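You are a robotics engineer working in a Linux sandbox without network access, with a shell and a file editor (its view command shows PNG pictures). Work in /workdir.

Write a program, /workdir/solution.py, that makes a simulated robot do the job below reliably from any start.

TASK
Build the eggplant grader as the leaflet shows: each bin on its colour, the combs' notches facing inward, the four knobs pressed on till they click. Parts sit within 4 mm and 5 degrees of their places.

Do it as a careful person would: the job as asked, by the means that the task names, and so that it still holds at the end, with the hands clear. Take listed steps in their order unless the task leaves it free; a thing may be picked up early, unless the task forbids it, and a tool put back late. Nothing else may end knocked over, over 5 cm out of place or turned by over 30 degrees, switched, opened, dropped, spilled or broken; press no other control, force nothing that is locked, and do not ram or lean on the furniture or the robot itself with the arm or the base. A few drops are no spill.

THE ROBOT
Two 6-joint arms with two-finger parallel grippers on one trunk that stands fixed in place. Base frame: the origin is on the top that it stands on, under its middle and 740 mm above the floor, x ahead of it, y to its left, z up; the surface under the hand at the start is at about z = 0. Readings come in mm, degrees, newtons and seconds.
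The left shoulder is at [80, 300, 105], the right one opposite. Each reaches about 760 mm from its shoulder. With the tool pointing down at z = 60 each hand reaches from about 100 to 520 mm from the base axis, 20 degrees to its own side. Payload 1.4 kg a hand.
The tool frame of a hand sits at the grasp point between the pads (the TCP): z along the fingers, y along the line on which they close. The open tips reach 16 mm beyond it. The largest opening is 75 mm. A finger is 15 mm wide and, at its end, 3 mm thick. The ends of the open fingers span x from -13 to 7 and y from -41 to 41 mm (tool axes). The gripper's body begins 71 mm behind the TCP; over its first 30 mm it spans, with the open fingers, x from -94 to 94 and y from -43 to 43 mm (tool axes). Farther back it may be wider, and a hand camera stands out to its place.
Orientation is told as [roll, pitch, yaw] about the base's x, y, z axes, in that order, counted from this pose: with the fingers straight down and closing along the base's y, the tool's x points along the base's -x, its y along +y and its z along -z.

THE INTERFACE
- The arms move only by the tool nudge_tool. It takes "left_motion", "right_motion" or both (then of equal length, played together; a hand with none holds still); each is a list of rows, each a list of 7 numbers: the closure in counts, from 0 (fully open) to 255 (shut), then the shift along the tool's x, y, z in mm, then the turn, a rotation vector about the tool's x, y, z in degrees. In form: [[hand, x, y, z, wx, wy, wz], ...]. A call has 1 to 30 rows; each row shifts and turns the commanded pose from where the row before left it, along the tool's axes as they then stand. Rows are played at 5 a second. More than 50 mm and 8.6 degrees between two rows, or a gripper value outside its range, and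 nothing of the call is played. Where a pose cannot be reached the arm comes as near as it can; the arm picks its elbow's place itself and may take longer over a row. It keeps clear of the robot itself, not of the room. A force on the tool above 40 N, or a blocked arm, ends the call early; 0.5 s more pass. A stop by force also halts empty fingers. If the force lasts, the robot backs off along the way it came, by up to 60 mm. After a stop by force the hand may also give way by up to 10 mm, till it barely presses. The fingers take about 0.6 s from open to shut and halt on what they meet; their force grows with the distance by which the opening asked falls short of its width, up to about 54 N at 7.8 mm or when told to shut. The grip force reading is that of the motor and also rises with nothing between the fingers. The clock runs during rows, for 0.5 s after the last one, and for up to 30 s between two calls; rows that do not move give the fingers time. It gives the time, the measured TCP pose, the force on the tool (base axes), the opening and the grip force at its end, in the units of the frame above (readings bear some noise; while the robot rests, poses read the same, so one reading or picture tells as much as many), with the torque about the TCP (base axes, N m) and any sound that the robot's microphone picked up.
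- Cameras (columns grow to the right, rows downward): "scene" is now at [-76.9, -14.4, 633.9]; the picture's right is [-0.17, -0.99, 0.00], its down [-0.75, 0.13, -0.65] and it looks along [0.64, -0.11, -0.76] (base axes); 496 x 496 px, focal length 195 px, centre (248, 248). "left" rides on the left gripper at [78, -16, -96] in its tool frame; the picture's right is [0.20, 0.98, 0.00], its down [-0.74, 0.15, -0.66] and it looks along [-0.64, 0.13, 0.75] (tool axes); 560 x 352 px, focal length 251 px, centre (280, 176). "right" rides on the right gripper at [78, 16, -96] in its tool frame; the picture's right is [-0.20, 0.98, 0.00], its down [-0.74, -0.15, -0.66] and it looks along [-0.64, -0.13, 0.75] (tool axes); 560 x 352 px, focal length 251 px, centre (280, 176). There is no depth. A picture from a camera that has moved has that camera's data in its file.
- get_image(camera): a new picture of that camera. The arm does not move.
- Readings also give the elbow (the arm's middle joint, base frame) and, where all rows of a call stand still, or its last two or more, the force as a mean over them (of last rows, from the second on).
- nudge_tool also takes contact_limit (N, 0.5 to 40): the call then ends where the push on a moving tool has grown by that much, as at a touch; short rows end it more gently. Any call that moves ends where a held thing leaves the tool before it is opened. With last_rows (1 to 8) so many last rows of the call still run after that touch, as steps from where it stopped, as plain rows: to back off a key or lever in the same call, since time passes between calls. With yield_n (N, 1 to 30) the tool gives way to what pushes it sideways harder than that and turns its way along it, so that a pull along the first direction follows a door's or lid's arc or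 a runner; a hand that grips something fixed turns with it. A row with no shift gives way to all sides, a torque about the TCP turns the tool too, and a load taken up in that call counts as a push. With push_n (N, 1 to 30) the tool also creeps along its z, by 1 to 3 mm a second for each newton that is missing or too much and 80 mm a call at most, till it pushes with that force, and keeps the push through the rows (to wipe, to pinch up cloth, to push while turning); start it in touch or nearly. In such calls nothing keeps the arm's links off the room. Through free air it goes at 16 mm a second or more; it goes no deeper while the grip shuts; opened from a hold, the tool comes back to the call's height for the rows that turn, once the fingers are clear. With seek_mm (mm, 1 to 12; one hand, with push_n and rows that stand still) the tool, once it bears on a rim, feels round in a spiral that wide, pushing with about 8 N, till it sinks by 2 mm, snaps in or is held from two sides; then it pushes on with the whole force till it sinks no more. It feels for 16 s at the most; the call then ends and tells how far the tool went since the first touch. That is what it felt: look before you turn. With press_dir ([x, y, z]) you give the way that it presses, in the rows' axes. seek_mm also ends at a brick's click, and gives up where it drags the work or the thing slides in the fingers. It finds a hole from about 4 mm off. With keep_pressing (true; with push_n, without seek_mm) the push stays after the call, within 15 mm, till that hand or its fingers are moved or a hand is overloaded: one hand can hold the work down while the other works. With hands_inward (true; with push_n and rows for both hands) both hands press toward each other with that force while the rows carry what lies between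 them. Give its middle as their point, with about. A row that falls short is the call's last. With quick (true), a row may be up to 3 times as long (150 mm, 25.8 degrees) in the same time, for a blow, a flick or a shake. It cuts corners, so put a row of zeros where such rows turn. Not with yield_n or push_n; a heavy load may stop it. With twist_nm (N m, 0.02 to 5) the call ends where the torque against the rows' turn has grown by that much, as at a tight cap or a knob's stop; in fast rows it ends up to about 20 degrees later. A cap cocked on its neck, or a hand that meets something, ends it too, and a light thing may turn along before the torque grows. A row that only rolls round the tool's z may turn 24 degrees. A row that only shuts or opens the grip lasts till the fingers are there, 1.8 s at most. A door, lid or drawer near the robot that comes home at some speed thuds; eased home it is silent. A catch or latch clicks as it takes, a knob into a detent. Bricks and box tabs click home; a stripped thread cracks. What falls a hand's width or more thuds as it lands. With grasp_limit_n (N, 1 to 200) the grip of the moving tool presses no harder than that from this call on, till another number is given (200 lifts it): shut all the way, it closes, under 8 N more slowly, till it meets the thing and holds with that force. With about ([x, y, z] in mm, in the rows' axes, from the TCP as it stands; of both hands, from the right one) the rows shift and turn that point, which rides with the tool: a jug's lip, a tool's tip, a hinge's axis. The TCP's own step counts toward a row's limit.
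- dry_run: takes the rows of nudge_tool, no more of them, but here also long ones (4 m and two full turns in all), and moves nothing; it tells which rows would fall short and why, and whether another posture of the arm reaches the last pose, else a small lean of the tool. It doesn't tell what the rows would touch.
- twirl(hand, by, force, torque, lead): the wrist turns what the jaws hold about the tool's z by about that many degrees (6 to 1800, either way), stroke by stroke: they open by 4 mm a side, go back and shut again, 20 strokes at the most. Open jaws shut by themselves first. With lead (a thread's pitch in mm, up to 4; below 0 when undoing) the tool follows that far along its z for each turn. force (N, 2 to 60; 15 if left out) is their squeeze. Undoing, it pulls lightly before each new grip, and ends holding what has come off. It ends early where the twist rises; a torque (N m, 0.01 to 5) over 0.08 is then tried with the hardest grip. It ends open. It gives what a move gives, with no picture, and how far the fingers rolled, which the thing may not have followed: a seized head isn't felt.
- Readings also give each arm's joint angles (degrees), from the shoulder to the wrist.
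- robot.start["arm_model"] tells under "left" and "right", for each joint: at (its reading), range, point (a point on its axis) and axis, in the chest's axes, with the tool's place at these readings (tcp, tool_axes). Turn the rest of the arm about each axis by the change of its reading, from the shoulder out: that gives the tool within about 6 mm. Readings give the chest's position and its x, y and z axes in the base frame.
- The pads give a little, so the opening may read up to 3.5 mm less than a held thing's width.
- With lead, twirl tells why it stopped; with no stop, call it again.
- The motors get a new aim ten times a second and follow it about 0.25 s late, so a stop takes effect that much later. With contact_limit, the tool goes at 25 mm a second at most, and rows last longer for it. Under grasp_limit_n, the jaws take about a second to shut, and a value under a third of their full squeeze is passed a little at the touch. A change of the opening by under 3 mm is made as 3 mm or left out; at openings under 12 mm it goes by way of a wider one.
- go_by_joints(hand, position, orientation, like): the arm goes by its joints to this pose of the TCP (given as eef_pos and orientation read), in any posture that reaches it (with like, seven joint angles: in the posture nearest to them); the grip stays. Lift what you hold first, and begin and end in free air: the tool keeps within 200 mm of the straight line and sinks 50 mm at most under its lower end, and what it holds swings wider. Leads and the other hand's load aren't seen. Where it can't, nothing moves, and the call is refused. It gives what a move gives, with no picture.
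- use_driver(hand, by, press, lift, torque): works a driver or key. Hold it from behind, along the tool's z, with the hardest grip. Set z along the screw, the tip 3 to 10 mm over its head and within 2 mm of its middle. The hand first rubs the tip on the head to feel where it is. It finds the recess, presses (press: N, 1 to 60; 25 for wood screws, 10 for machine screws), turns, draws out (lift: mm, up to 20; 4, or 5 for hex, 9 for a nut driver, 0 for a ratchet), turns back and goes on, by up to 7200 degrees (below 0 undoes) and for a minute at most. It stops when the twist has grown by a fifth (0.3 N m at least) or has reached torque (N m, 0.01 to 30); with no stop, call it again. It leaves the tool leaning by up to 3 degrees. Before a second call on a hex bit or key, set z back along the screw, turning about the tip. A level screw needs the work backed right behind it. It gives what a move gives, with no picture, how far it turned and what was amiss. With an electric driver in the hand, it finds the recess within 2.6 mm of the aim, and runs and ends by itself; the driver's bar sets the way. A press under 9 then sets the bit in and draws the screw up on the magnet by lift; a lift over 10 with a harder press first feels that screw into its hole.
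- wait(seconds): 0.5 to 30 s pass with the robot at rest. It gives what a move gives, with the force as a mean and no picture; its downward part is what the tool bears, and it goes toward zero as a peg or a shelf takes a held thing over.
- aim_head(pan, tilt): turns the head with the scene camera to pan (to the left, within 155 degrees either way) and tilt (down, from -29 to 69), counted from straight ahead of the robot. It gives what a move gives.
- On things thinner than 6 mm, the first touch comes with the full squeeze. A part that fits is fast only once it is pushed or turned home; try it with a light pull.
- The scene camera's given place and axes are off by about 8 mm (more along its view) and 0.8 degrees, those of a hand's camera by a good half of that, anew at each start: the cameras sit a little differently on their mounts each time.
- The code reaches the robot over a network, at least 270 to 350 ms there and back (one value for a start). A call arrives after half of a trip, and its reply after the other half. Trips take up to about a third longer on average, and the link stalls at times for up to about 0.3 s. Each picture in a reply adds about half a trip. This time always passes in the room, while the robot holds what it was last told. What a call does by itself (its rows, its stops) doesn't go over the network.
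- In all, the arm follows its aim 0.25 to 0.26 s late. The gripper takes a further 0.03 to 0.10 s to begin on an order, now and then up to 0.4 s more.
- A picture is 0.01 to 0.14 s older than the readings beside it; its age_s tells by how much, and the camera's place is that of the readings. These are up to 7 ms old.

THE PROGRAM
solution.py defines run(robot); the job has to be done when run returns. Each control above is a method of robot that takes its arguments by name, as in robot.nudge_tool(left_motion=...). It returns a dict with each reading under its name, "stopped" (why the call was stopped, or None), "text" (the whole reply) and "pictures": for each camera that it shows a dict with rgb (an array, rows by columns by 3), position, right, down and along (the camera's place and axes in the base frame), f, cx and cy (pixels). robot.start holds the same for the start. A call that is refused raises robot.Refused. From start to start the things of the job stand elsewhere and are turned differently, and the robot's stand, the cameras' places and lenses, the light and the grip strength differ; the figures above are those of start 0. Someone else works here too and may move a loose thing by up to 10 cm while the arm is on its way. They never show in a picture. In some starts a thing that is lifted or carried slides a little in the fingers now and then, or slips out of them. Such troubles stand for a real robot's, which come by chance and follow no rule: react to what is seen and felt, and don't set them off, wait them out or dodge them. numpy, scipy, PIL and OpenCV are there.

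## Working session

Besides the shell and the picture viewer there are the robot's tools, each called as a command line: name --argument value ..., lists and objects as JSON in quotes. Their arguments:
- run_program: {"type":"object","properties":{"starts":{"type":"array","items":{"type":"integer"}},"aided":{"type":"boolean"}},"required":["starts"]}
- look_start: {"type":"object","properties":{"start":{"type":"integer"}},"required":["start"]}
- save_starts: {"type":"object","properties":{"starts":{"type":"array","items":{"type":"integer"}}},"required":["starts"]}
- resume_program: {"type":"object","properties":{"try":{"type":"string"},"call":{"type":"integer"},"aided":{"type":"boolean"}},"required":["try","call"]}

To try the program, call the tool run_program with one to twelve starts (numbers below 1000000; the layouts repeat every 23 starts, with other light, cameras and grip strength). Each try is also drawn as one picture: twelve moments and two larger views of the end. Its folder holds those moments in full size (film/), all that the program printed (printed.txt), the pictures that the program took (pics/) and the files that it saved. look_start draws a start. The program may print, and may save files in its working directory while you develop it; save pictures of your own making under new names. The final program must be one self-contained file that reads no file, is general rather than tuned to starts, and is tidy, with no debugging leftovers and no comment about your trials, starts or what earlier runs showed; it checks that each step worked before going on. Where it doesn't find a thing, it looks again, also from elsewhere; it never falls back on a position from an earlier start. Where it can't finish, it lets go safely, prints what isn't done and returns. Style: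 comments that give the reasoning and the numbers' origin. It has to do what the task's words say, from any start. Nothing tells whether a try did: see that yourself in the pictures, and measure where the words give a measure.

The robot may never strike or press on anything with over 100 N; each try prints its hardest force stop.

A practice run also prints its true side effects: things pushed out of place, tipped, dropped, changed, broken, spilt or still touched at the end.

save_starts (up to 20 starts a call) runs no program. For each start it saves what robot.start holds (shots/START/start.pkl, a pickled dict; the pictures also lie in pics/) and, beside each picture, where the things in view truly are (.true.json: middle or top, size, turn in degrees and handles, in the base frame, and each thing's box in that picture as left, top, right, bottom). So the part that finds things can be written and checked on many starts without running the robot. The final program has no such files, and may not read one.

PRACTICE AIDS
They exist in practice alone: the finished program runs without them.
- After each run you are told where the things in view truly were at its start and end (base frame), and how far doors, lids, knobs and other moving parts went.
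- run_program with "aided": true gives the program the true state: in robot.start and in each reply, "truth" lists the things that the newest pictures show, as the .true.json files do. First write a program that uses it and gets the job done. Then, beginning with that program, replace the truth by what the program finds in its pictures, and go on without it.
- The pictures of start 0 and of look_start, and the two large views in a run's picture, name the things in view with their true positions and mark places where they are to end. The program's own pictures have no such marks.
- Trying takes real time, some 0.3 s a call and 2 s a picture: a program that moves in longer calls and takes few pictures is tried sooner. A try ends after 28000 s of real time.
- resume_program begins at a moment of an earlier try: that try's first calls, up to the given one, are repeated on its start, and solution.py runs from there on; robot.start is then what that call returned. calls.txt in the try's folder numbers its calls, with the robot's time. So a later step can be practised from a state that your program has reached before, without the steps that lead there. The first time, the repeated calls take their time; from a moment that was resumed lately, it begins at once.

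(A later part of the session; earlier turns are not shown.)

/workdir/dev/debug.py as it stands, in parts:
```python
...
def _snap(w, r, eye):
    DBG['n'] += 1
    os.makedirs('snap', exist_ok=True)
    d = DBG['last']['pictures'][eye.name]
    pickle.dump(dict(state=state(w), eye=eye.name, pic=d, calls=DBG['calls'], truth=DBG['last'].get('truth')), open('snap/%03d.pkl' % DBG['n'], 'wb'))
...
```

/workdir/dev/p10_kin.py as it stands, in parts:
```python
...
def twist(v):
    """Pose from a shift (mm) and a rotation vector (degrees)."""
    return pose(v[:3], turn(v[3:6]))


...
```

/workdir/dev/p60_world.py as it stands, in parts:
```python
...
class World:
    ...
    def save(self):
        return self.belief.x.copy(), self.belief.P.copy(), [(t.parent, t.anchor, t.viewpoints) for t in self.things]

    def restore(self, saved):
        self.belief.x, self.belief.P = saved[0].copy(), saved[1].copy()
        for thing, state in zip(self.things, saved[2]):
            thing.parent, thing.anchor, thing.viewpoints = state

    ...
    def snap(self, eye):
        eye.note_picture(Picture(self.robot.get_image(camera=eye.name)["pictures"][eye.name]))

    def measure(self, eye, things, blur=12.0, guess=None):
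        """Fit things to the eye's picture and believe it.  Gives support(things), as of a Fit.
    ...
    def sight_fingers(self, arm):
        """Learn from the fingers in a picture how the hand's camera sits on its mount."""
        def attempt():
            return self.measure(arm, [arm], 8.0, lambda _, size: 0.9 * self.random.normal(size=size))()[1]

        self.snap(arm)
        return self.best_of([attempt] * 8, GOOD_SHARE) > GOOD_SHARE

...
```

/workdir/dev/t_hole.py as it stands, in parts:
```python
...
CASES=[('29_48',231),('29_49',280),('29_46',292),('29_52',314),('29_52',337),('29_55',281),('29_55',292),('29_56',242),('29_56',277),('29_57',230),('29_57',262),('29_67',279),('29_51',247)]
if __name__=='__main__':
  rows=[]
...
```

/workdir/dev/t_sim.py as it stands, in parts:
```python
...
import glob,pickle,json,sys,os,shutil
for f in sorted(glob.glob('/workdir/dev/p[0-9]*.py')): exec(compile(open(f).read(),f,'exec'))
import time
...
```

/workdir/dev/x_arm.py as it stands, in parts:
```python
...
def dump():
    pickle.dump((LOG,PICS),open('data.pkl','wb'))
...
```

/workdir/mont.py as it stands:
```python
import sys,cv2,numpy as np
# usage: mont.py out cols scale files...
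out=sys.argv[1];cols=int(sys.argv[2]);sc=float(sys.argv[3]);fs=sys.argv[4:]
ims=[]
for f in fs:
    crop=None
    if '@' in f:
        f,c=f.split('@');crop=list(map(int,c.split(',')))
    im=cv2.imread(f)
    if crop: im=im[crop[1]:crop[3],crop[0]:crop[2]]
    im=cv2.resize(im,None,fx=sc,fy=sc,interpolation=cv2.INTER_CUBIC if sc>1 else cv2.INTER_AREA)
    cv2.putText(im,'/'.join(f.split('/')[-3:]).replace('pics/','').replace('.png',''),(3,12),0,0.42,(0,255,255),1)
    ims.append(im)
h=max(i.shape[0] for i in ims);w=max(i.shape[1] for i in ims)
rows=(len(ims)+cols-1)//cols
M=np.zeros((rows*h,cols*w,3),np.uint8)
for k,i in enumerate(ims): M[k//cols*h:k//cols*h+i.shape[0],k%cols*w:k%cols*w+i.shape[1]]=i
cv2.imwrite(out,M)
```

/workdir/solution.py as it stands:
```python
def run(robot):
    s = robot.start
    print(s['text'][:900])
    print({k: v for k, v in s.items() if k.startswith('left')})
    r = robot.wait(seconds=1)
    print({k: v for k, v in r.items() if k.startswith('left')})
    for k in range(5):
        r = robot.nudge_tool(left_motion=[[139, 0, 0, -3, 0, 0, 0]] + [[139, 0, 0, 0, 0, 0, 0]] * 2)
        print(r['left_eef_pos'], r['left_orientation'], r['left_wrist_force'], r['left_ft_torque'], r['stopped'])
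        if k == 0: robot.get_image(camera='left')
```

resume_program --try "057_start181" --call 540 --aided true

```text
start 181: the program ran to its end; ended at 1175 s after 7 calls; force stops 0; side effects: none; picture: runs/058_start181/film.png
truly, at the start (base frame, mm): grader base middle [355.0, -102.0, 16.0], turned -90.0 degrees; size bin middle [286.0, -410.0, 20.0], turned -97.0 degrees; size bin middle [362.0, -321.0, 20.0], turned -88.0 degrees; size bin middle [182.0, -565.0, 20.0], turned 68.0 degrees; size bin middle [560.0, -459.0, 20.0], turned 70.0 degrees; tall comb middle [299.0, 182.0, 72.0], turned -84.0 degrees; keeper bar middle [342.0, 247.0, 7.0], turned -87.0 degrees; short comb middle [305.0, 129.0, 60.0], turned -84.0 degrees; keeper bar middle [303.0, 372.0, 7.0], turned 35.0 degrees; grading rod middle [534.0, 276.0, 18.0], turned 157.0 degrees; grading rod middle [562.0, 264.0, 18.0], turned 157.0 degrees; grading rod middle [591.0, 252.0, 18.0], turned 157.0 degrees; grading rod middle [619.0, 239.0, 18.0], turned 157.0 degrees; push knob middle [509.0, -252.0, 9.0], turned 110.0 degrees; push knob middle [446.0, -520.0, 9.0], turned -61.0 degrees; push knob middle [142.0, -204.0, 9.0], turned -145.0 degrees
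truly, at the end (base frame, mm): grader base middle [355.0, -102.0, 16.0], turned -90.0 degrees; size bin middle [355.0, -10.0, 32.0], turned -90.0 degrees; size bin middle [355.0, -72.0, 32.0], turned -90.0 degrees; size bin middle [353.0, -134.0, 32.0], turned -90.0 degrees; size bin middle [357.0, -193.0, 32.0], turned 90.0 degrees; tall comb middle [355.0, 37.0, 76.0], turned -90.0 degrees; keeper bar middle [391.0, 298.0, 7.0], turned -87.0 degrees; short comb middle [355.0, -241.0, 64.0], turned -90.0 degrees; keeper bar middle [354.0, 36.0, 124.0], turned -90.0 degrees; grading rod middle [293.0, -104.0, 97.0], turned -1.0 degrees; grading rod middle [375.0, -101.0, 98.0], turned 7.0 degrees; grading rod middle [334.0, -103.0, 97.0], turned 4.0 degrees; grading rod middle [416.0, -101.0, 98.0], turned 12.0 degrees; push knob middle [446.0, -520.0, 9.0], turned -61.0 degrees; push knob middle [142.0, -204.0, 9.0], turned -145.0 degrees; comb holder middle [302.0, 155.0, 11.0], turned -83.0 degrees
t: 1165.4
left_eef_pos: [388.4, 298.1, 19.8]
left_orientation: [-5.2, -23.9, 6.9]
left_wrist_force: [-4.4, -0.3, 10.8]
left_mean force: [-5.55, -0.44, 10.88]
left_ft_torque: [0.22, 0.1, 0.07]
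left_width: 34.0
left_finger_force: 0.1
left_joint angles: [-1.9, 5.2, 0.0, 124.9, 25.8, 86.9, 4.6]
left_elbow: [103.9, 301.0, 367.9]
right_eef_pos: [281.4, -299.3, 264.3]
right_orientation: [1.8, -44.2, -2.6]
right_wrist_force: [-0.1, -0.3, -0.2]
right_mean force: [0.12, -0.02, -0.16]
right_ft_torque: [-0.01, 0.02, 0.02]
right_width: 14.8
right_finger_force: 0.1
right_joint angles: [-0.3, -33.1, 0.0, 102.9, 65.9, 89.8, 1.7]
right_elbow: [-63.9, -298.9, 326.0]
left joints allow a turn about the tool's z of: [130.0, -120.0]
chest position: [-0.0, -0.1, 105.0]
chest axes: [[1.0, 0.0, 0.0001], [0.0, 1.0, 0.0001], [-0.0001, -0.0001, 1.0]]
head pan, tilt: [-11.4, 47.0]
{'left_eef_pos': [388.4, 298.1, 19.8], 'left_orientation': [-5.2, -23.9, 6.9], 'left_wrist_force': [-4.4, -0.3, 10.8], 'left_mean force': [-5.55, -0.44, 10.88], 'left_ft_torque': [0.22, 0.1, 0.07], 'left_width': 34.0, 'left_finger_force': 0.1, 'left_joint angles': [-1.9, 5.2, 0.0, 124.9, 25.8, 86.9, 4.6], 'left_elbow': [103.9, 301.0, 367.9], "left joints allow a turn about the tool's z of": [130.0, -120.0]}
{'left_eef_pos': [388.4, 298.0, 19.8], 'left_orientation': [-5.2, -23.9, 6.9], 'left_wrist_force': [-4.6, -1.0, 11.0], 'left_mean force': [-5.04, -0.47, 10.73], 'left_ft_torque': [0.2, 0.1, 0.11], 'left_width': 34.0, 'left_finger_force': 0.1, 'left_joint angles': [-1.9, 5.2, 0.0, 124.9, 25.8, 86.9, 4.6], 'left_elbow': [103.9, 301.0, 367.9]}
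[388.3, 298.2, 20.1] [-5.2, -23.9, 6.9] [-2.2, -0.1, 9.2] [0.16, 0.08, 0.09] None
[388.4, 298.3, 20.3] [-5.2, -23.9, 6.8] [-0.5, -0.4, 4.9] [0.11, 0.1, 0.02] None
[388.3, 298.6, 20.5] [-5.2, -23.9, 6.8] [-0.9, -0.9, 4.8] [0.12, 0.07, 0.03] None
[388.2, 298.5, 20.7] [-5.2, -24.1, 6.7] [0.9, 0.4, 2.3] [0.04, 0.07, 0.04] None
[387.3, 298.3, 21.0] [-5.4, -24.1, 6.7] [1.5, 0.3, 0.7] [0.03, 0.05, 0.04] None
```

```bash
cd /workdir && cp old/solution_ctx17.py solution.py && cat dev/p90_job.py && grep -n "sight_fingers" dev/p*.py && sed -n 1,75p dev/p80_survey.py
```

```text
# ---------------------------------------------------------------------------
# The job
# ---------------------------------------------------------------------------

PATIENCE = 2700.0            # s for one step of the leaflet: six times what it takes if nothing goes wrong


class Job:
    def __init__(self, robot):
        self.world = world = World(robot)
        self.planner = Planner(world)
        self.scout = Scout(world, self.planner)
        self.fitter = Fitter(world, self.planner, self.scout)

        # Big things come first: what is found is masked in the search for the rest.
        self.leaflet = world.add(Thing, "leaflet", leaflet_shape(), grain=6, period=360)
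        self.base = world.add(Thing, "base", base_shape(), grain=6, period=360)
        self.base.give = spread(0.6, 0, 0, 0.2)
        grips = bin_grips(bin_shape("red"))
        self.bins = [world.add(Part, f"{colour} bin", bin_shape(colour), grips, colour, grain=5) for colour in CELLS]
        holder = world.add(Thing, "comb holder", holder_shape(), period=360)
        self.combs = []
        for colour, T in (("green", flat(-27, 0, 0, HOLDER_FLOOR)), ("white", flat(27, 0, 180, HOLDER_FLOOR))):
            shape = comb_shape(colour)
            self.combs.append(world.add(Part, f"{colour} comb", shape, comb_grips(shape, colour), colour))
            self.combs[-1].put(holder, T, [0.8, 2, 0.2, 0.2, 0.3, 0.4])
            self.combs[-1].give = np.array([0.4, 0.4, 0.05, 0.05, 1.2, 0.2])       # it rocks in its slot
        rack = world.add(Thing, "rod rest", rack_shape(), grain=3, period=360)
        grips = rod_grips(rod_shape())
        self.rods = [world.add(Part, "rod", rod_shape(), grips, grain=3) for _ in RACK_SLOTS]
        for rod, x in zip(self.rods, RACK_SLOTS):
            rod.put(rack, pose((x, 0, RACK_HEIGHT)), [0.4, 1, 0.2, 0.1, 0.1, 0.2])
        grips = keeper_grips(keeper_shape())       # shadows look like a keeper bar, so it needs more proof
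        self.keepers = [world.add(Part, "keeper bar", keeper_shape(), grips, topples=[90], grain=3.5, proof=0.76)
                        for _ in range(2)]
        grips = knob_grips(knob_shape())
        self.knobs = [world.add(Part, "knob", knob_shape(), grips, topples=[90, 180], grain=2.5, period=1)
                      for _ in range(4)]
        self.seats = set()                         # those of the steps begun so far

    def prepare(self):
        world, scout = self.world, self.scout
        for arm in world.arms:             # straight up and back from the table
            arm.run_through([REST])
        scout.overview(0.65)
        for thing in (self.leaflet, self.base):
            if not thing.found():
                raise Mishap(f"the {thing.name} is not to be seen")
            thing.confirmed = True
        for arm in world.arms:
            scout.tune(arm, self.base)
        world.look(world.head)
        scout.survey()

    @contextmanager
    def imagined_built(self):
        """For as long as this lasts, believe that all but the knobs is in its place."""
        saved, seated = self.world.save(), []
        for seat in self.bin_seats() + self.comb_seats() + self.rod_seats() + self.keeper_seats():
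            seated.append(next(part for part in seat.parts if part not in seated))
            seated[-1].put(seat.parent, seat.relative(), np.zeros(6))
        try:
            yield
        finally:
            self.world.restore(saved)

    def bring_forward(self, knob):
        """Put a knob aside while that is easy, if the grader would wall it in later."""
        planner, seats = self.planner, self.knob_seats()

        def handy(T, enough):
            return enough(move and move.cost < 4 for move in (planner.direct(knob, T, seat) for seat in seats))

        spots = sorted(planner.free_spots(knob, 150), key=partial(planner.ease, knob, knob.pose()))
        with self.imagined_built():
            spot = not handy(knob.pose(), any) and next((spot for spot in spots if handy(spot.pose(), all)), None)
        if spot:
            with suppress(Mishap):         # there is another chance when its turn comes
                self.fill([spot])

    def build(self):
        """The leaflet's steps.  The bins are looked over again before the rods shut them in."""
        for knob in self.knobs:
            self.bring_forward(knob)
        bins = self.bin_seats()
        for seats in (bins, bins + self.comb_seats(), self.rod_seats(), self.keeper_seats(), self.knob_seats()):
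            self.seats.update(seats)
            for _ in range(3):
                self.fill(seats)
                self.fitter.inspect(seats)
                if all(seat.part for seat in seats):
                    break
            else:
                self.fill(seats)

    def fill(self, seats):
        """Fill the empty seats, and deal with whatever goes wrong on the way."""
        deadline = self.world.time + PATIENCE
        for _ in range(12 + 3 * len(seats)):
            if all(seat.part for seat in seats) or self.world.time > deadline:
                break
            try:
                self.fitter.free_hands()
                for thing in self.world.things:
                    if thing.anchor is None:
                        self.scout.find_again(thing)
                self.fitter.install(*self.next_step(seats))
            except Mishap as mishap:
                print(f"{mishap}; trying anew")
        if not all(seat.part for seat in seats):
            raise Mishap("too many tries have failed")

    def next_step(self, seats):
        """The first empty seat and its part; but of parts that are all alike, a fallen one or else the easiest."""
        empty = [seat for seat in seats if not seat.part]
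        empty = [seat for seat in empty if seat.parts == empty[0].parts]
        parts = [part for part in empty[0].parts if part not in [seat.part for seat in seats]]
        ease = np.array([[self.planner.ease(part, part.pose(), seat) for seat in empty] for part in parts]).clip(0, 20)
        rows, columns = linear_sum_assignment(ease)
        delay = np.array([12 * len(part.failures) - 40 * (part.fallen and None not in part.failures) for part in parts])
        k = (ease[rows, columns] + delay[rows]).argmin()
        return parts[rows[k]], empty[columns[k]]

    def leave(self):
        """End with the hands empty and drawn in, whatever has gone before.  One arm may be in the other's way at first."""
        for _ in range(3):
            with suppress(Mishap):
                self.fitter.free_hands()
        for arm in self.world.arms * 2:
            try:
                if arm.held:
                    self.fitter.lower_and_let_go(arm)
                self.scout.rest(arm)
            except Mishap as mishap:
                print(mishap)

    def left_over(self):
        seated = [seat.part for seat in self.seats if seat.part and seat.part.found() and seat.holds(seat.part.pose())]
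        return [part.name for part in self.world.things if isinstance(part, Part) and part not in seated]

    def bin_seats(self):
        """From the far end on: each is held by the wall that faces the cells still empty."""
        base = self.base
        store = np.mean([part.pose()[:3, 3] for part in self.bins], 0)
        ends = [((0, y, 0), base) for y in (-BIN_FOOT[1], BIN_FOOT[1])]
        return [Seat([part], base, flat(CELLS[part.colour], 0, 0, BOARD), RIB_HEIGHT, ends, (2.5, 2.5), lift=BIN_HEIGHT + 15)
                for part in self.bins[::1 if apply(inv(base.pose()), store)[0] > 0 else -1]]

    def comb_seats(self):
        ends = [((0, y, 0), self.base) for y in (-90, 90)]
        return [Seat([part], self.base, flat(side * SLOT, 0, 90 + 90 * side, BOARD), RAIL_TOP - BOARD, ends, (1.0, 3.0), 2.5)
                for part, side in zip(self.combs, (-1, 1))]

    def rod_seats(self):
        return [RodSeat(self.rods, self.base, self.combs, number) for number in range(4)]

    def keeper_seats(self):
        return [Seat(self.keepers, comb, pose(COMB_TOP[comb.colour] * UP), PIN_LENGTH, [((0, y, 0), comb) for y in (-PIN, PIN)])
                for comb in self.combs]

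    def knob_seats(self):
        return [Seat(self.knobs, comb, pose((0, y, COMB_TOP[comb.colour] + KEEPER_HEIGHT)), PIN_LENGTH - KEEPER_HEIGHT,
                     [((0, 0, 0), comb)], clicks=True) for comb in self.combs for y in (-PIN, PIN)]


def run(robot):
    job = Job(robot)
    try:
        job.prepare()
        job.build()
    except Mishap as mishap:
        print(f"giving up: {mishap}")
    job.leave()
    print("not built in: " + ", ".join(job.left_over()) if job.left_over() else "the grader is built")
dev/p60_world.py:141:    def sight_fingers(self, arm):
dev/p80_survey.py:95:            world.sight_fingers(arm)


# ---------------------------------------------------------------------------
# Getting about, and finding out where everything is
# ---------------------------------------------------------------------------

def parked(arm, outward):
    """The rest pose, swung outward by so many degrees."""
    return np.r_[outward * np.sign(ARM_AXIS[arm.name][1]), REST[1:]]


class Scout:
    """Moves the arms through free air and looks for things."""

    def __init__(self, world, planner):
        self.world, self.planner = world, planner
        self.swings = cycle((65, -25, 30))

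    def floor(self):
        """Height up to which things may stand that are not yet found, or that someone has moved."""
        return max([35.0] + [t.shape.high[2] + 10 for t in self.world.things if not t.found()])

    def travel(self, arm, goal):
        if np.isnan(goal).any():
            raise Mishap(f"the {arm.name} arm does not reach that far")
        for _ in range(4):
            corners = self.planner.route(arm, goal, self.floor()) or self._with_room(arm, goal)
            if not corners and not self._get_clear(arm):
                raise Mishap(f"no free way for the {arm.name} arm")
            if corners and arm.run_through(corners):
                return
        raise Mishap(f"the {arm.name} arm is blocked")

    def _get_clear(self, arm):
        """Draw the hand back or up from a spot that is too tight to set out from.  False if that would not help."""
        steps = [(back, up) for up in (0, 30) for back in (0, 30, 80)]      # the last is more than a finger's length
        tools = np.array([raised(backed(arm.pose(), back), up) for back, up in steps])
        q = arm.solve(tools)
        room = np.minimum(self.planner.clearance(arm, np.nan_to_num(q)), TRAVEL_GAP)
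        best = np.where(joint_room(q) > 1, room - np.sum(steps, 1) / 15, -99).argmax()
        return best > 0 and arm.go(tools[best], step=6, free=False)

    def _with_room(self, arm, goal):
        """The route to a goal after the other arm has made way, or None."""
        other, route = self.world.other(arm), partial(self.planner.route, floor=self.floor())
        for outward in () if other.held else (0, 35, 55, 70):
            with other.imagined_at(parked(other, outward)):
                corners = route(arm, goal)
            aside = corners and route(other, parked(other, outward))
            if aside and other.run_through(aside):
                return corners
        return None

    def rest(self, arm):
        if np.abs(arm.joints() - REST)[1:].max() > 4 and not self.visit(arm, [parked(arm, a) for a in (0, 35, 70)]):
            raise Mishap(f"the {arm.name} arm cannot be drawn in")

    def swing(self, outward):
        """Swing both arms outward at rest, where they are too high up to meet anything."""
        for arm in self.world.arms:
            self.rest(arm)
        for arm in self.world.arms:
            arm.run_through([parked(arm, outward)])

    def visit(self, arm, views):
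        """Go to the first of these views that there is a way to; false if there is none."""
        for q in views[:4]:
            with suppress(Mishap):
                self.travel(arm, q)
                return True
        return False

    def find_missing(self, eye, least):
        """Search the eye's picture for all that is not yet found; true if nothing is missing then."""
        world = self.world
```

```bash
cd /workdir && sed -n 75,135p dev/p80_survey.py; P=runs/057_start181/pics; ls $P/*.png | head -30 | xargs -n1 basename | tr '\n' ' '; grep -h "fingers" runs/0[3-5][0-9]_start*/log.txt | grep -v missed | awk '{$1="";$2=""; print}' | sort | uniq | awk 'NR%6==0' | head -50; grep -c "fingers.*False" runs/0[3-5][0-9]_start*/log.txt | grep -v ":0"
```

```text
        world = self.world
        for thing in world.things:
            if not thing.parent and not thing.found():
                world.find(eye, thing, least=least)
        return len(world.known()) == len(world.things)

    def overview(self, least):
        """Look over the table with the scene camera, with the arms swung this way and that."""
        for _ in range(3):
            self.swing(next(self.swings))
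            self.world.look(self.world.head)
            if self.find_missing(self.world.head, least):
                break
        self.swing(0)

    def tune(self, arm, base):
        """Learn how the camera sits on the hand, and from looks at the base how the arm errs."""
        world, planner = self.world, self.planner
        for opening in (FULL_OPENING, 15, 45):
            arm.open_to(opening)
            world.sight_fingers(arm)
        good = 0
        for _ in range(6):
            # At first the hand may be some centimetres from where it is read.
            target, floor = base.pose()[:3, 3], max(self.floor(), 110 if good else 150)
            if good:
                views = planner.views(arm, target, (300, 420), floor=floor)
                views = views[np.argsort(-np.linalg.norm(views[:8] - arm.joints(), axis=1))]
            else:
                views = planner.best_views(arm, [target], (300, 420), base, [((0, 0, 0), None)], floor=floor)
            if self.visit(arm, views):
                world.snap(arm)
                good += world.align(arm, base) > GOOD_SHARE
            if good == 3:
                return self.rest(arm)
        raise Mishap(f"the {arm.name} hand's camera does not show the base")

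    def nearest_first(self, point):
        return sorted(self.world.arms, key=lambda arm: np.linalg.norm(ARM_AXIS[arm.name] - point))

    def look_at(self, point, thing=None, unlike=(), floor=60):
        """Take a picture of a point on the table, or a thing there, from close by.  Gives the arm used."""
        floor = max(self.floor(), floor)
        for arm in self.nearest_first(point):
            self.rest(self.world.other(arm))
            if thing:
                ends = [(end, None) for end in (thing.shape.low, thing.shape.high)]
                views = self.planner.best_views(arm, [point], (200, 340), thing, ends, unlike=unlike, floor=floor)
            else:
                views = sorted(self.planner.views(arm, point, (200, 340), unlike, floor=floor)[:12],
                               key=lambda q: np.linalg.norm((fk(arm.name, q) @ arm.lens())[:2, 3] - point[:2]))
            if self.visit(arm, views):
                self.world.look(arm)
                return arm
        return None

    def confirm(self, thing):
        """Check from close by what was found from afar; forget it if it is not there."""
        world = self.world
        for _ in range(2):
            family = world.family(thing)
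000_left.png 000_right.png 000_scene.png 009_scene.png 014_scene.png 018_scene.png 022_left.png 024_left.png 027_left.png 030_left.png 036_left.png 040_left.png 043_right.png 045_right.png 047_right.png 050_right.png 052_right.png 056_right.png 059_scene.png 061_right.png 065_right.png 068_right.png 072_left.png 074_left.png 079_right.png 081_right.png 090_right.png 093_right.png 095_right.png 098_right.png   35s] fingers left True [-1.4 1.2 9.1 0.2 -0.2 0.1]
  37s] fingers left True [ 0.2 1.9 -12. -0.5 0.2 -0.2]
  38s] fingers left True [ 1.4 -0.1 8.4 -0.7 0.1 0.7]
  38s] fingers left True [-2.1 -1.7 2.5 0.4 -0.1 0.3]
  39s] fingers left True [ 8. 2.3 9.1 0. 0.7 -0.1]
  40s] fingers left True [ -0.3 2.1 -12. -0.5 0.4 -0.3]
  40s] fingers left True [ 3.9 4. 2.9 0.4 0.1 -0.5]
  40s] fingers left True [-1.9 -7.7 1.7 0.6 -0.4 0.2]
  41s] fingers left True [ 4.4 3.2 -1.1 0.1 0.2 0. ]
  41s] fingers left True [-1.9 -7.7 1.7 0.6 -0.4 0.2]
  42s] fingers left True [ 0.6 -1.7 -5.2 -0. -0.1 0.2]
  42s] fingers left True [ 4.4 4.2 2.8 0.4 -0.1 -0.5]
  42s] fingers left True [-2.4 -1.1 2.4 -0.1 -0.4 0.2]
  43s] fingers left True [ 0.6 -2.5 4.3 -0.1 -0. 0.2]
  43s] fingers left True [ 5.5 3.4 -1.2 0.2 -0.3 0.2]
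  43s] fingers left True [-0.9 0.4 -5.6 -0.2 -0.2 -0.2]
  43s] fingers left True [-4.6 0.5 -2.2 0.2 -0.3 -0.4]
  44s] fingers left True [ 1.8 3.6 -7.3 -0.3 0. 0. ]
  44s] fingers left True [-0.8 1.8 5.8 0.2 -0.2 -0. ]
  45s] fingers left True [ 0.2 2.6 -5.1 0.1 0.1 0.5]
  45s] fingers left True [ 2.6 6.8 -0.1 0.3 -0.3 -0.1]
  45s] fingers left True [-1.8 -2.6 -6.6 0.4 0. 0.4]
  46s] fingers left True [ 1.5 -0.1 8.4 -0.7 0.1 0.7]
  46s] fingers left True [-3.5 -3.2 -6. 0.4 -0.2 -0.3]
  47s] fingers left True [ 2.2 3.8 -7.4 -0.2 -0.1 0.1]
  47s] fingers left True [-2. -2.8 -2. 0.1 -0.1 -0.1]
  49s] fingers left True [ 0.2 2.8 -5.2 0.1 0.1 0.5]
  49s] fingers left True [ 4.2 4.7 10.6 0.1 -0.4 -0.2]
  49s] fingers left True [-4.7 2.4 -8.5 -0.1 0. 0.2]
  51s] fingers left True [ 4.3 4.7 10.6 0.2 -0.4 -0.2]
  51s] fingers left True [-2.8 1.7 4.5 0.4 -0.4 0.3]
  53s] fingers left True [ 1.1 -0.3 3. 0.4 -0.2 0.5]
  53s] fingers left True [-7.8 -1.7 10.7 0.7 -0.3 -0.3]
  54s] fingers left True [-0.9 1.5 -3.4 0.1 0. -0.3]
  55s] fingers left True [ 2.7 -3.2 -3.4 0.3 0.1 0.1]
  56s] fingers left True [ 2.6 3. 5.6 0.5 -0.4 -0.5]
  57s] fingers left True [ 1.4 -1.8 -4.8 0.3 -0.1 0. ]
  58s] fingers left True [-0.8 -1.8 1.4 0.1 0.2 0.5]
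  59s] fingers left True [ 2.1 1.3 2.4 0.3 -0.7 0.2]
  60s] fingers left True [-0.8 -1.8 1.5 0.1 0.2 0.6]
  61s] fingers right True [-0.6 -0. 0.9 0.4 -0.5 0.5]
  62s] fingers right True [ 1.6 1.2 -5.5 -0.3 0.2 0.6]
  63s] fingers right True [-2.1 3. 0.2 -0. 0.1 -0.2]
  64s] fingers right True [-2.2 3.2 0. 0. 0.1 -0.2]
  65s] fingers right True [ 0. -5. 10.4 0.3 0.2 -0. ]
  66s] fingers right True [ -3.5 -0.4 -10.6 0.4 -0.1 -0. ]
  66s] fingers right True [-2.4 -1.9 -4.4 -0.2 0. 0.4]
  67s] fingers right True [ 1.8 0.9 -5.5 -0.4 0.1 0.6]
  67s] fingers right True [-7.4 -1.5 7. 0.1 -0.1 0.7]
  68s] fingers right True [ 0.5 -4.2 1.9 0.3 0.3 0.4]
```

```bash
cd /workdir && cat dev/p30_vision.py | sed -n 1,260p
```

```text
# ---------------------------------------------------------------------------
# Pictures: colours, edges, and fitting shapes to them
# ---------------------------------------------------------------------------

# A colour is told by log(R/G) and log(B/G) against the grey of the room.  Light and shade change
# how far out it lies there, but hardly its direction.
# paint: (direction in degrees, its spread, least and greatest distance from grey)
HUES = {"wood": (-60, 11, 0.22, 0.75), "yellow": (-82, 8, 0.65, 9), "orange": (-51, 9, 0.68, 9),
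        "red": (-8, 15, 0.45, 9), "blue": (130, 22, 0.3, 9), "green": (-146, 20, 0.3, 9),
        "brown": (-50, 25, 0.1, 0.6)}
GREY_REACH = 0.2             # greys lie within this distance of the room's grey
POINT_NOISE = 0.5            # pixels: scatter of a point on an edge
EDGE_NOISE = 0.2             # pixels: error that all points of an edge share
CREASE_NOISE = 0.6           # the same for an edge within one tone, which a chamfer or a glint shifts
MIRROR_NOISE = 0.4           # mm, on top of that for steel: near its outline it mirrors what lies behind it
UNSEEN_MARK = 0.2            # a hidden mark scores more than one that is seen to be missing


def ramp(x, low, high):
    return np.clip((x - low) / (high - low), 0.0, 1.0)


class Picture:
    """A picture with its camera."""

    def __init__(self, data):
        self.rgb = np.asarray(data["rgb"], np.float32)
        self.height, self.width = self.rgb.shape[:2]
        self.f = data["f"]
        self.centre = np.array([data["cx"], data["cy"]]) - 0.5      # pixel middles are at halves
        axes = np.array([data["right"], data["down"], data["along"]]).T
        self.camera = pose(data["position"], Rotation.from_matrix(axes).as_matrix())
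        pixels = self.rgb[::3, ::3].reshape(-1, 3)
        level = pixels.max(1)
        greys = pixels[(np.ptp(pixels, axis=1) < 0.22 * level) & (level > 70) & (level < 235)]
        grey = np.median(greys if len(greys) > 200 else pixels, axis=0)
        self.balance = grey[1] / grey
        self.grey = grey[1]

    def project(self, points):
        """Pixels of points given in the camera's axes."""
        return self.centre + self.f * points[..., :2] / np.maximum(points[..., 2:], 1e-3)

    def rays(self, pixels):
        pixels = np.asarray(pixels, float)
        return np.concatenate([(pixels - self.centre) / self.f, np.ones_like(pixels[..., :1])], -1)

    def silhouette(self, corners):
        """Polygon that a convex solid covers; corners behind the camera are drawn in front of it."""
        pixels = self.project(np.maximum(corners, [-np.inf, -np.inf, 8]))
        return cv2.convexHull(np.round(pixels).astype(np.int32))

    def inside(self, pixels, border=2):
        return ((pixels >= border) & (pixels <= [self.width - 1 - border, self.height - 1 - border])).all(-1)

    def colours(self, pixels):
        flat_pixels = pixels.reshape(len(pixels), -1, 2).astype(np.float32)
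        values = cv2.remap(self.rgb, flat_pixels[..., 0], flat_pixels[..., 1], cv2.INTER_CUBIC,
                           borderMode=cv2.BORDER_REPLICATE)
        return np.maximum(values, 0).reshape(pixels.shape[:-1] + (3,))

    def like(self, paint, colours=None):
        """How well colours (default: all pixels) fit a paint, from 0 to 1."""
        c = (self.rgb if colours is None else colours) * self.balance + 4.0
        a, b = np.log(c[..., 0] / c[..., 1]), np.log(c[..., 2] / c[..., 1])
        strength = np.hypot(a, b)
        if paint in HUES:
            hue, spread, least, most = HUES[paint]
            off = wrap(np.degrees(np.arctan2(b, a)) - hue) / spread
            return (np.exp(-0.5 * off ** 4) * ramp(strength, 0.7 * least, 1.1 * least)
                    * ramp(strength, 1.3 * most, 0.95 * most))
        fit = ramp(strength, 1.7 * GREY_REACH, 0.8 * GREY_REACH)
        light = c[..., 1] / self.grey
        if paint in ("black", "robot"):
            return fit * ramp(light, 0.95, 0.65)
        return fit * ramp(light, 0.25, 0.45)

    def standing_out(self, paint):
        """A map that is higher by about 1 on that paint than on the table beside it."""
        if paint in HUES:
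            return self.like(paint)
        # Things are lighter or darker than the table by a factor of e ** 0.4 or more.
        light = np.log(self.rgb.mean(2) + 8) / 0.4
        colourful = np.max([self.like(hue) for hue in HUES if hue != "brown"], 0)
        return (-light if paint == "black" else light) - 1.5 * colourful


class Outline:
    """The points on the edges of bodies that a camera should see."""

    SPACING = 5.0                # pixels between points along an edge

    def __init__(self, picture, bodies, wanted, balls):
        """bodies: [(shape, pose in the camera)], the last one upright; wanted: numbers; balls: what else hides."""
        self.picture = picture
        self._sample(bodies, wanted)
        self._keep(~behind_balls(self.points, balls))
        self._drop_hidden(bodies)
        _, edge, counts = np.unique(self.body * 1000 + self.edge, return_inverse=True, return_counts=True)
        self.fellows = counts[edge]
        # Shading shifts all points of an edge alike, so a long edge is worth less than their sum.
        self.faint = TONE[self.sides[0]] == TONE[self.sides[1]]
        mirror = (self.sides == PAINT["steel"]).any(0) * MIRROR_NOISE * picture.f / self.points[:, 2]
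        self.variance = POINT_NOISE ** 2 + self.fellows * (np.where(self.faint, CREASE_NOISE, EDGE_NOISE) ** 2 + mirror ** 2)

    def _keep(self, rows):
        for name in ("body", "edge", "local", "points", "pixels", "across"):
            setattr(self, name, getattr(self, name)[rows])

    def _sample(self, bodies, wanted):
        pic, columns = self.picture, []
        for number in wanted:
            shape, T = bodies[number]
            edges = shape.outline(inv(T)[:3, 3], bodies[-1][1][:3, 2] @ T[:3, :3])
            ends = apply(T, edges)
            # Steps that look equally long from where each edge is nearest
            nearest = np.maximum(ends[..., 2].min(1), 0.5 * ends[..., 2].mean(1)).clip(40)
            length = np.linalg.norm(ends[:, 1] - ends[:, 0], axis=1) * pic.f / nearest
            on_screen = np.linalg.norm(np.diff(pic.project(ends), axis=1)[:, 0], axis=1)
            counts = np.maximum(np.minimum(length, on_screen) / self.SPACING, 1).astype(int)
            edge = np.repeat(np.arange(len(edges)), counts)
            share = (np.arange(len(edge)) - np.repeat(np.cumsum(counts) - counts, counts) + 0.5) / counts[edge]
            step = edges[edge, 1] - edges[edge, 0]
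            local = edges[edge, 0] + share[:, None] * step
            columns.append((np.full(len(edge), number), edge, local, apply(T, local),
                            apply(T, local + 0.1 * unit(step))))
        self.body, self.edge, self.local, self.points, ahead = map(np.concatenate, zip(*columns))
        self.pixels = pic.project(self.points)
        along = unit(pic.project(ahead) - self.pixels)
        self.across = np.c_[-along[:, 1], along[:, 0]]
        self._keep((self.points[:, 2] > 20) & pic.inside(self.pixels, 4))

    def _drop_hidden(self, bodies):
        """Keep points in plain view where the paint, the face or the depth changes across the edge."""
        n = len(self.pixels)
        offsets = np.array([0.0, -1.2, 1.2, -4.0, 4.0])
        rays = self.picture.rays(self.pixels + offsets[:, None, None] * self.across)
        depth, paint, normal, owner = (v.reshape((5, n) + v.shape[1:]) for v in cast(bodies, rays.reshape(-1, 3)))
        z = self.points[:, 2]
        in_view = depth[0] > z - 1.5 - 0.004 * z
        # Something else in front and close by may lie a little off where it is believed to be.
        in_view &= ~((owner[1:] != self.body) & (depth[1:] < z - 15)).any(0)
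        with np.errstate(invalid="ignore"):
            changes = ((paint[1] != paint[2]) | ((normal[1] * normal[2]).sum(1) < 0.85)
                       | (np.abs(depth[1] - depth[2]) > 25))
        rows = in_view & changes & ((owner[1] == self.body) | (owner[2] == self.body))
        self.sides, self.behind = paint[1:3, rows], (owner[1:3] != self.body)[:, rows]
        self._keep(rows)

    def offsets(self, poses):
        """How far across its edge each point has moved with the bodies at these poses (pixels)."""
        T = np.asarray(poses)[self.body]
        points = np.einsum("nij,nj->ni", T[:, :3, :3], self.local) + T[:, :3, 3]
        return ((self.picture.project(points) - self.pixels) * self.across).sum(1)

    def information(self, rows, frame):
        """What those points tell about a common shift (mm) and turn (degrees) in frame's axes."""
        p, across = self.points[rows], self.across[rows]
        slope = np.c_[across, -(across * p[:, :2]).sum(1) / p[:, 2]] * self.picture.f / p[:, 2:]
        slope = slope @ frame[:3, :3]
        J = np.c_[slope, np.radians(np.cross(apply(inv(frame), p), slope))]
        return J.T @ (J / self.variance[rows, None])


class Matches(Outline):
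    """Those points, each with the picture's edges that it may be."""

    CHOICES = 3

    def search(self, reach):
        """Find the steps in colour across each point, and rate them by the colours on both sides."""
        pic, n = self.picture, len(self.pixels)
        self.found = np.zeros((n, self.CHOICES))
        self.quality = np.zeros((n, self.CHOICES))
        if n == 0:
            return
        s = np.arange(-reach - 4, reach + 4.01, 0.5)
        along = np.c_[self.across[:, 1], -self.across[:, 0]]
        grid = (self.pixels[:, None, None] + s[None, :, None, None] * self.across[:, None, None]
                + np.array([-1.6, -0.8, 0, 0.8, 1.6])[None, None, :, None] * along[:, None, None])
        profile = pic.colours(grid).mean(2)
        slope = np.linalg.norm(gaussian_filter1d(profile, 1.5, axis=1, order=1), axis=2) * 2
        smooth = gaussian_filter1d(profile, 1.2, axis=1)
        side = [np.roll(smooth, 4, 1), np.roll(smooth, -4, 1)]        # 2 px before and beyond
        fits = np.ones((2, 2) + slope.shape)                          # [paint's side, colour's side]
        for k in range(2):
            for number in np.unique(self.sides[k]):
                rows = self.sides[k] == number
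                for j in range(2):
                    fits[k, j, rows] = pic.like(PAINTS[number], side[j][rows])
        # What is believed to be table may be any other thing in the room.
        floor = np.where(self.sides == PAINT["table"], 0.3, 0.05)[..., None]
        # Close beside a thing, what lies behind it is often too deep in its shade to show any colour.
        shade = np.array([ramp(colours.max(2) / pic.grey, 0.42, 0.22) for colours in side])
        floor = np.maximum(floor, 0.7 * shade * self.behind[..., None])
        rating = np.maximum(fits[0, 0], floor[0]) * np.maximum(fits[1, 1], floor[1])
        vivid = np.isin(self.sides, [PAINT[p] for p in HUES if p != "brown"])
        differ = self.sides[0] != self.sides[1]
        for k in range(2):
            rows = differ & vivid[k]
            rating[rows] *= 1 - 0.9 * fits[k, 1 - k, rows]
        dark = np.isin(self.sides, [PAINT["black"], PAINT["robot"]])
        rising = np.sign(side[1].sum(2) - side[0].sum(2))
        rating[rising * (dark[0].astype(int) - dark[1])[:, None] < 0] *= 0.1
        contrast = slope / (smooth.mean(2) + 40)
        rating *= ramp(contrast, 0.012, 0.1)
        left, right = np.roll(slope, 1, 1), np.roll(slope, -1, 1)
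        peak = (slope > left) & (slope >= right) & (np.abs(s) <= reach) & pic.inside(grid[:, :, 2])
        place = s + 0.25 * (right - left) / np.maximum(2 * slope - left - right, 1e-6)
        rating = np.where(peak, rating, 0)
        best = np.argsort(-rating, axis=1)[:, :self.CHOICES]
        self.quality = np.take_along_axis(rating, best, 1)
        self.found = np.take_along_axis(np.where(peak, place, 0), best, 1)

    def assign(self, offsets, blur):
        """The likeliest offset of each point, and how sure it is that it has found its edge."""
        odds = self.quality * np.exp(-0.5 * ((self.found - offsets[:, None]) / blur[:, None]) ** 2)
        total = odds.sum(1)
        return (odds * self.found).sum(1) / np.maximum(total, 1e-12), total / (total + 0.08)


class Fit:
    """Parameters w, of unit spread about 0 beforehand, that lay bodies on the edges in a picture.

    place(w) gives the poses of all shapes in the camera; worth tells how much each of them counts.
    Each point first takes any edge within blur pixels, or its own uncertainty; then ever nearer ones.
    """

    FINAL_BLUR = 0.8

    def __init__(self, picture, shapes, worth, balls, place, w, blur):
        size = len(w)
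        for count in range(4):
            matches = Matches(picture, list(zip(shapes, place(w))), np.nonzero(worth)[0], balls)
            variance = matches.variance / worth[matches.body]
            J = jacobian(lambda v: matches.offsets(place(v)), w)
            leeway = 1 + 2.5 * np.linalg.norm(J, axis=1)
            blur = min(blur, leeway.max(initial=1))
            fine = blur < 1.5
            matches.search(int(2 * blur) + 2)
            for _ in range(4):
                now = matches.offsets(place(w))
                aim, sure = matches.assign(now, np.minimum(blur, leeway))
                weight = sure / np.maximum(variance, (0.6 * np.minimum(blur, leeway)) ** 2)
                H = J.T @ (J * weight[:, None]) + np.eye(size)
                w = w + np.linalg.solve(H, J.T @ (weight * (aim - now)) - w)
                blur = max(0.75 * blur, self.FINAL_BLUR)
            if fine and count:
                break
        self.w, self.cov, self.matches = w, np.linalg.inv(H), matches
        self.sure = matches.assign(matches.offsets(place(w)), np.ones(len(J)))[1]

    def support(self, bodies):
        """How many points of these bodies were in view, and what share of their edges was found.

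        Short edges count nearly as much as long ones: only they show a slide along the long ones.
        """
        rows = np.isin(self.matches.body, bodies)
```

```bash
cd /workdir && cat > dev/t_mount.py <<'EOF'
# replays sight_fingers on a final run's pictures
import glob,pickle,json,sys,os
for f in sorted(glob.glob('/workdir/dev/p[0-9]*.py')): exec(compile(open(f).read(),f,'exec'))
from PIL import Image
np.set_printoptions(precision=1,suppress=True,linewidth=200)
def pic(f):
    d=json.load(open(f[:-4]+'.json')); d['rgb']=np.array(Image.open(f).convert('RGB')); return d
class Fake:
    def __init__(s): s.start=pickle.load(open('/workdir/shots/0/start.pkl','rb'))
    def get_image(s,camera): return {'pictures':{camera:s.next}}
def replay(run,hand,seed=0,verbose=True):
    fs=sorted(glob.glob(f'/workdir/runs/{run}/pics/*_{hand}.png'))[1:4]
    r=Fake(); w=World(r); arm=[a for a in w.arms if a.name==hand][0]; w.random=np.random.default_rng(seed)
    out=[]
    for f,o in zip(fs,(75,15,45)):
        r.next=pic(f); arm.width=round(255*(1-round(255*(1-o/75))/255))*75/255
        ok=w.sight_fingers(arm)
        s=w.save(); share=w.measure(arm,[arm],2.0)()[1]; w.restore(s)
        out.append((ok,share,w.belief.x[arm.mount].copy()))
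    return out,w,arm
if __name__=='__main__':
    for hand in ('left','right'):
        for seed in range(4):
            out,w,arm=replay(sys.argv[1],hand,seed)
            print(hand,seed,' | '.join('%s %.2f %s'%o for o in out), 'sd',np.sqrt(np.diag(w.belief.P))[arm.mount])
EOF
python3 dev/t_mount.py 057_start181; P=runs/057_start181/pics; python3 mont.py v/a.png 3 1 $P/022_left.png $P/024_left.png $P/027_left.png $P/043_right.png $P/045_right.png $P/047_right.png
```

```text
left 0 True 0.66 [-5.3 -1.8  3.5  0.3 -1.9 -2.2] | True 0.66 [-5.8 -1.9  3.6  0.2 -1.7 -2.4] | True 0.72 [-5.9 -1.6  3.5  0.4 -1.7 -2.3] sd [0.3 0.3 0.2 0.2 0.1 0.1]
left 1 True 0.93 [-8.3  1.6  1.9 -0.1 -0.9  0.2] | True 0.92 [-8.8  1.7  2.  -0.1 -0.7  0.1] | True 0.93 [-8.8  1.7  1.8 -0.1 -0.7  0.1] sd [0.2 0.2 0.2 0.1 0.1 0.1]
left 2 True 0.66 [-5.1 -2.4  3.4  0.1 -1.9 -2.4] | True 0.62 [-5.6 -2.4  3.5  0.1 -1.8 -2.5] | True 0.73 [-5.5 -2.1  3.4  0.3 -1.7 -2.4] sd [0.3 0.3 0.2 0.2 0.1 0.1]
left 3 True 0.62 [-4.4 -2.2  1.4  0.2 -2.  -2.5] | True 0.62 [-5.3 -2.5  1.7  0.1 -1.7 -2.7] | True 0.76 [-5.1 -2.3  1.9  0.2 -1.8 -2.6] sd [0.3 0.3 0.2 0.2 0.1 0.1]
right 0 True 0.93 [-4.8  1.1 -2.5  0.  -0.4 -0.3] | True 0.91 [-5.2  1.4 -2.6  0.1 -0.2 -0.4] | True 0.92 [-5.3  1.4 -2.4  0.1 -0.2 -0.4] sd [0.3 0.3 0.2 0.1 0.1 0.1]
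right 1 True 0.93 [-4.8  1.1 -2.5 -0.  -0.4 -0.3] | True 0.91 [-5.4  1.4 -2.6  0.1 -0.1 -0.4] | True 0.92 [-5.4  1.3 -2.4  0.1 -0.1 -0.4] sd [0.3 0.3 0.2 0.1 0.1 0.1]
right 2 True 0.93 [-4.7  1.1 -2.5  0.  -0.4 -0.3] | True 0.91 [-5.2  1.4 -2.6  0.1 -0.2 -0.3] | True 0.92 [-5.2  1.3 -2.4  0.1 -0.2 -0.4] sd [0.3 0.3 0.2 0.1 0.1 0.1]
right 3 True 0.93 [-4.9  1.1 -2.5 -0.  -0.3 -0.3] | True 0.91 [-5.3  1.4 -2.6  0.1 -0.1 -0.4] | True 0.92 [-5.4  1.3 -2.4  0.1 -0.1 -0.4] sd [0.3 0.3 0.2 0.1 0.1 0.1]
```

View /workdir/v/a.png

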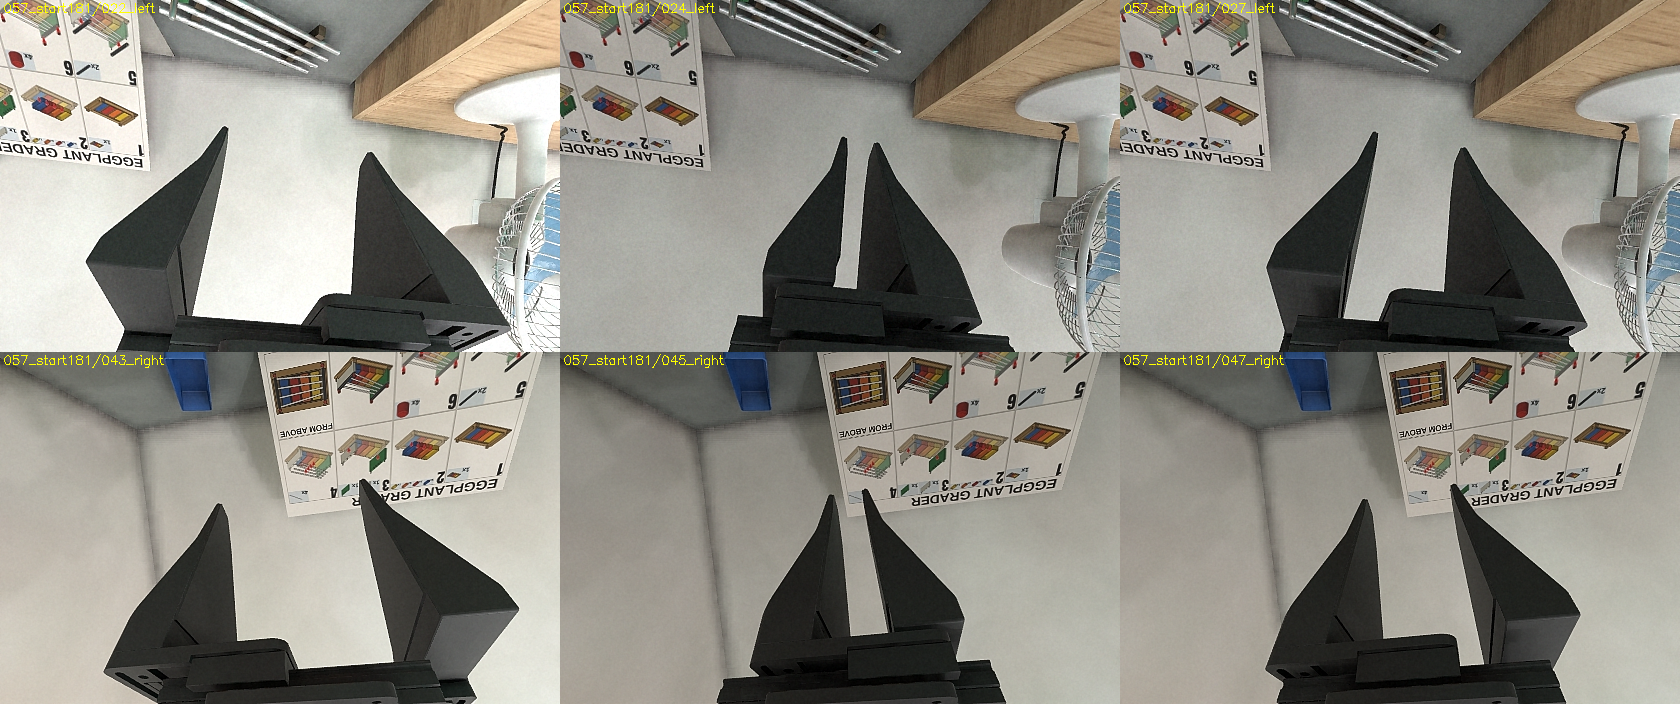

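```bash
cd /workdir && cat > dev/t_mount2.py <<'EOF'
exec(open('/workdir/dev/t_mount.py').read().split("if __name__")[0])
runs=[os.path.basename(d) for r in sys.argv[1:] for d in sorted(glob.glob('/workdir/runs/%s_start*'%r))]
t0=time.time() if 'time' in globals() else 0
import time
res=[]
for run in runs:
    for hand in ('left','right'):
        t=time.time(); out,w,arm=replay(run,hand,0)
        res.append((run,hand,[o[1] for o in out],out[-1][2],time.time()-t))
S=np.array([r[2] for r in res]); print(len(res),'shares pct',np.percentile(S,[0,5,50,100],axis=0).round(2).tolist(),'time',np.mean([r[4] for r in res]))
for r in res:
    if min(r[2])<0.86: print(r)
print('mount sd',np.std([r[3] for r in res],0),'mean',np.mean([r[3] for r in res],0))
pickle.dump(res,open('/tmp/mounts_%s.pkl'%sys.argv[1],'wb'))
EOF
(OMP_NUM_THREADS=1 python3 dev/t_mount2.py 038 043 047 > /tmp/m1.txt 2>&1 &  OMP_NUM_THREADS=1 python3 dev/t_mount2.py 048 057 036 > /tmp/m2.txt 2>&1; wait); cat /tmp/m1.txt /tmp/m2.txt
```

```text
72 shares pct [[0.88, 0.88, 0.87], [0.89, 0.89, 0.89], [0.91, 0.91, 0.9], [0.92, 0.92, 0.92]] time 0.3068108359972636
mount sd [2.6 2.7 5.2 0.2 0.3 0.3] mean [-0.3  0.3 -0.1  0.3 -0.1  0. ]
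70 shares pct [[0.66, 0.66, 0.72], [0.89, 0.87, 0.89], [0.91, 0.91, 0.9], [0.93, 0.93, 0.92]] time 0.3197876112801688
('048_start166', 'right', [0.902757474508987, 0.8541506578926766, 0.9061759965751083], array([-4.2,  1.8,  2. , -0. , -0.5, -0.3]), 0.3393368721008301)
('048_start169', 'right', [0.9046865248087848, 0.8555401359600968, 0.9021354763519606], array([-3.1,  3.4, -8.4,  0. , -0.8, -0. ]), 0.43084716796875)
('057_start181', 'left', [0.6594667079728955, 0.6600177813761321, 0.724038211387839], array([-5.9, -1.6,  3.5,  0.4, -1.7, -2.3]), 1.0933442115783691)
mount sd [2.9 2.3 4.4 0.3 0.3 0.4] mean [-0.6  0.5 -0.3  0.2 -0.2 -0.1]
```

```bash
cd /workdir && cat > dev/t_mount3.py <<'EOF'
exec(open('/workdir/dev/t_mount.py').read().split("if __name__")[0])
import time
res=pickle.load(open('/tmp/mounts_038.pkl','rb'))[::3]
rng=np.random.default_rng(1)
cases=[]
for run,hand,_,m,_ in res:
    d=rng.normal(size=3); d=d/np.linalg.norm(d)*3.8*np.array([3,3,5.5])
    cases.append((run,hand,m,np.r_[d,rng.normal(size=3)*0.4]))
for blur,spread_ in eval(sys.argv[1]):
    rates=[];t=time.time()
    for run,hand,m,want in cases:
        f=sorted(glob.glob(f'/workdir/runs/{run}/pics/*_{hand}.png'))[1]
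        r=Fake(); w=World(r); arm=[a for a in w.arms if a.name==hand][0]; r.next=pic(f); arm.width=75.0; w.snap(arm)
        arm.given_mount=arm.given_mount@twist(m)@inv(twist(want))
        s=w.save(); ok=[]
        for k in range(12):
            sh=w.measure(arm,[arm],blur,lambda _,size: spread_*w.random.normal(size=size))()[1]; w.restore(s); ok.append(sh>0.84)
        rates.append(np.mean(ok))
    print(blur,spread_,'mean %.2f'%np.mean(rates),'zero',sum(np.array(rates)==0),'low',np.sort(rates)[:6].round(2).tolist(),'%.2fs'%((time.time()-t)/12/len(cases)),flush=True)
EOF
(OMP_NUM_THREADS=1 python3 dev/t_mount3.py "[(8.,.9),(8.,1.5),(16.,.9)]" > /tmp/m1.txt 2>&1 &  OMP_NUM_THREADS=1 python3 dev/t_mount3.py "[(16.,1.5),(25.,.9),(25.,0.3)]" > /tmp/m2.txt 2>&1; wait); cat /tmp/m1.txt /tmp/m2.txt
```

```text
8.0 0.9 mean 0.34 zero 2 low [0.0, 0.0, 0.08, 0.08, 0.08, 0.17] 0.05s
8.0 1.5 mean 0.34 zero 1 low [0.0, 0.17, 0.17, 0.17, 0.17, 0.17] 0.05s
16.0 0.9 mean 0.87 zero 0 low [0.5, 0.58, 0.58, 0.67, 0.75, 0.75] 0.08s
16.0 1.5 mean 0.79 zero 0 low [0.5, 0.58, 0.58, 0.58, 0.58, 0.58] 0.07s
25.0 0.9 mean 1.00 zero 0 low [0.92, 1.0, 1.0, 1.0, 1.0, 1.0] 0.08s
25.0 0.3 mean 1.00 zero 0 low [1.0, 1.0, 1.0, 1.0, 1.0, 1.0] 0.08s
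```

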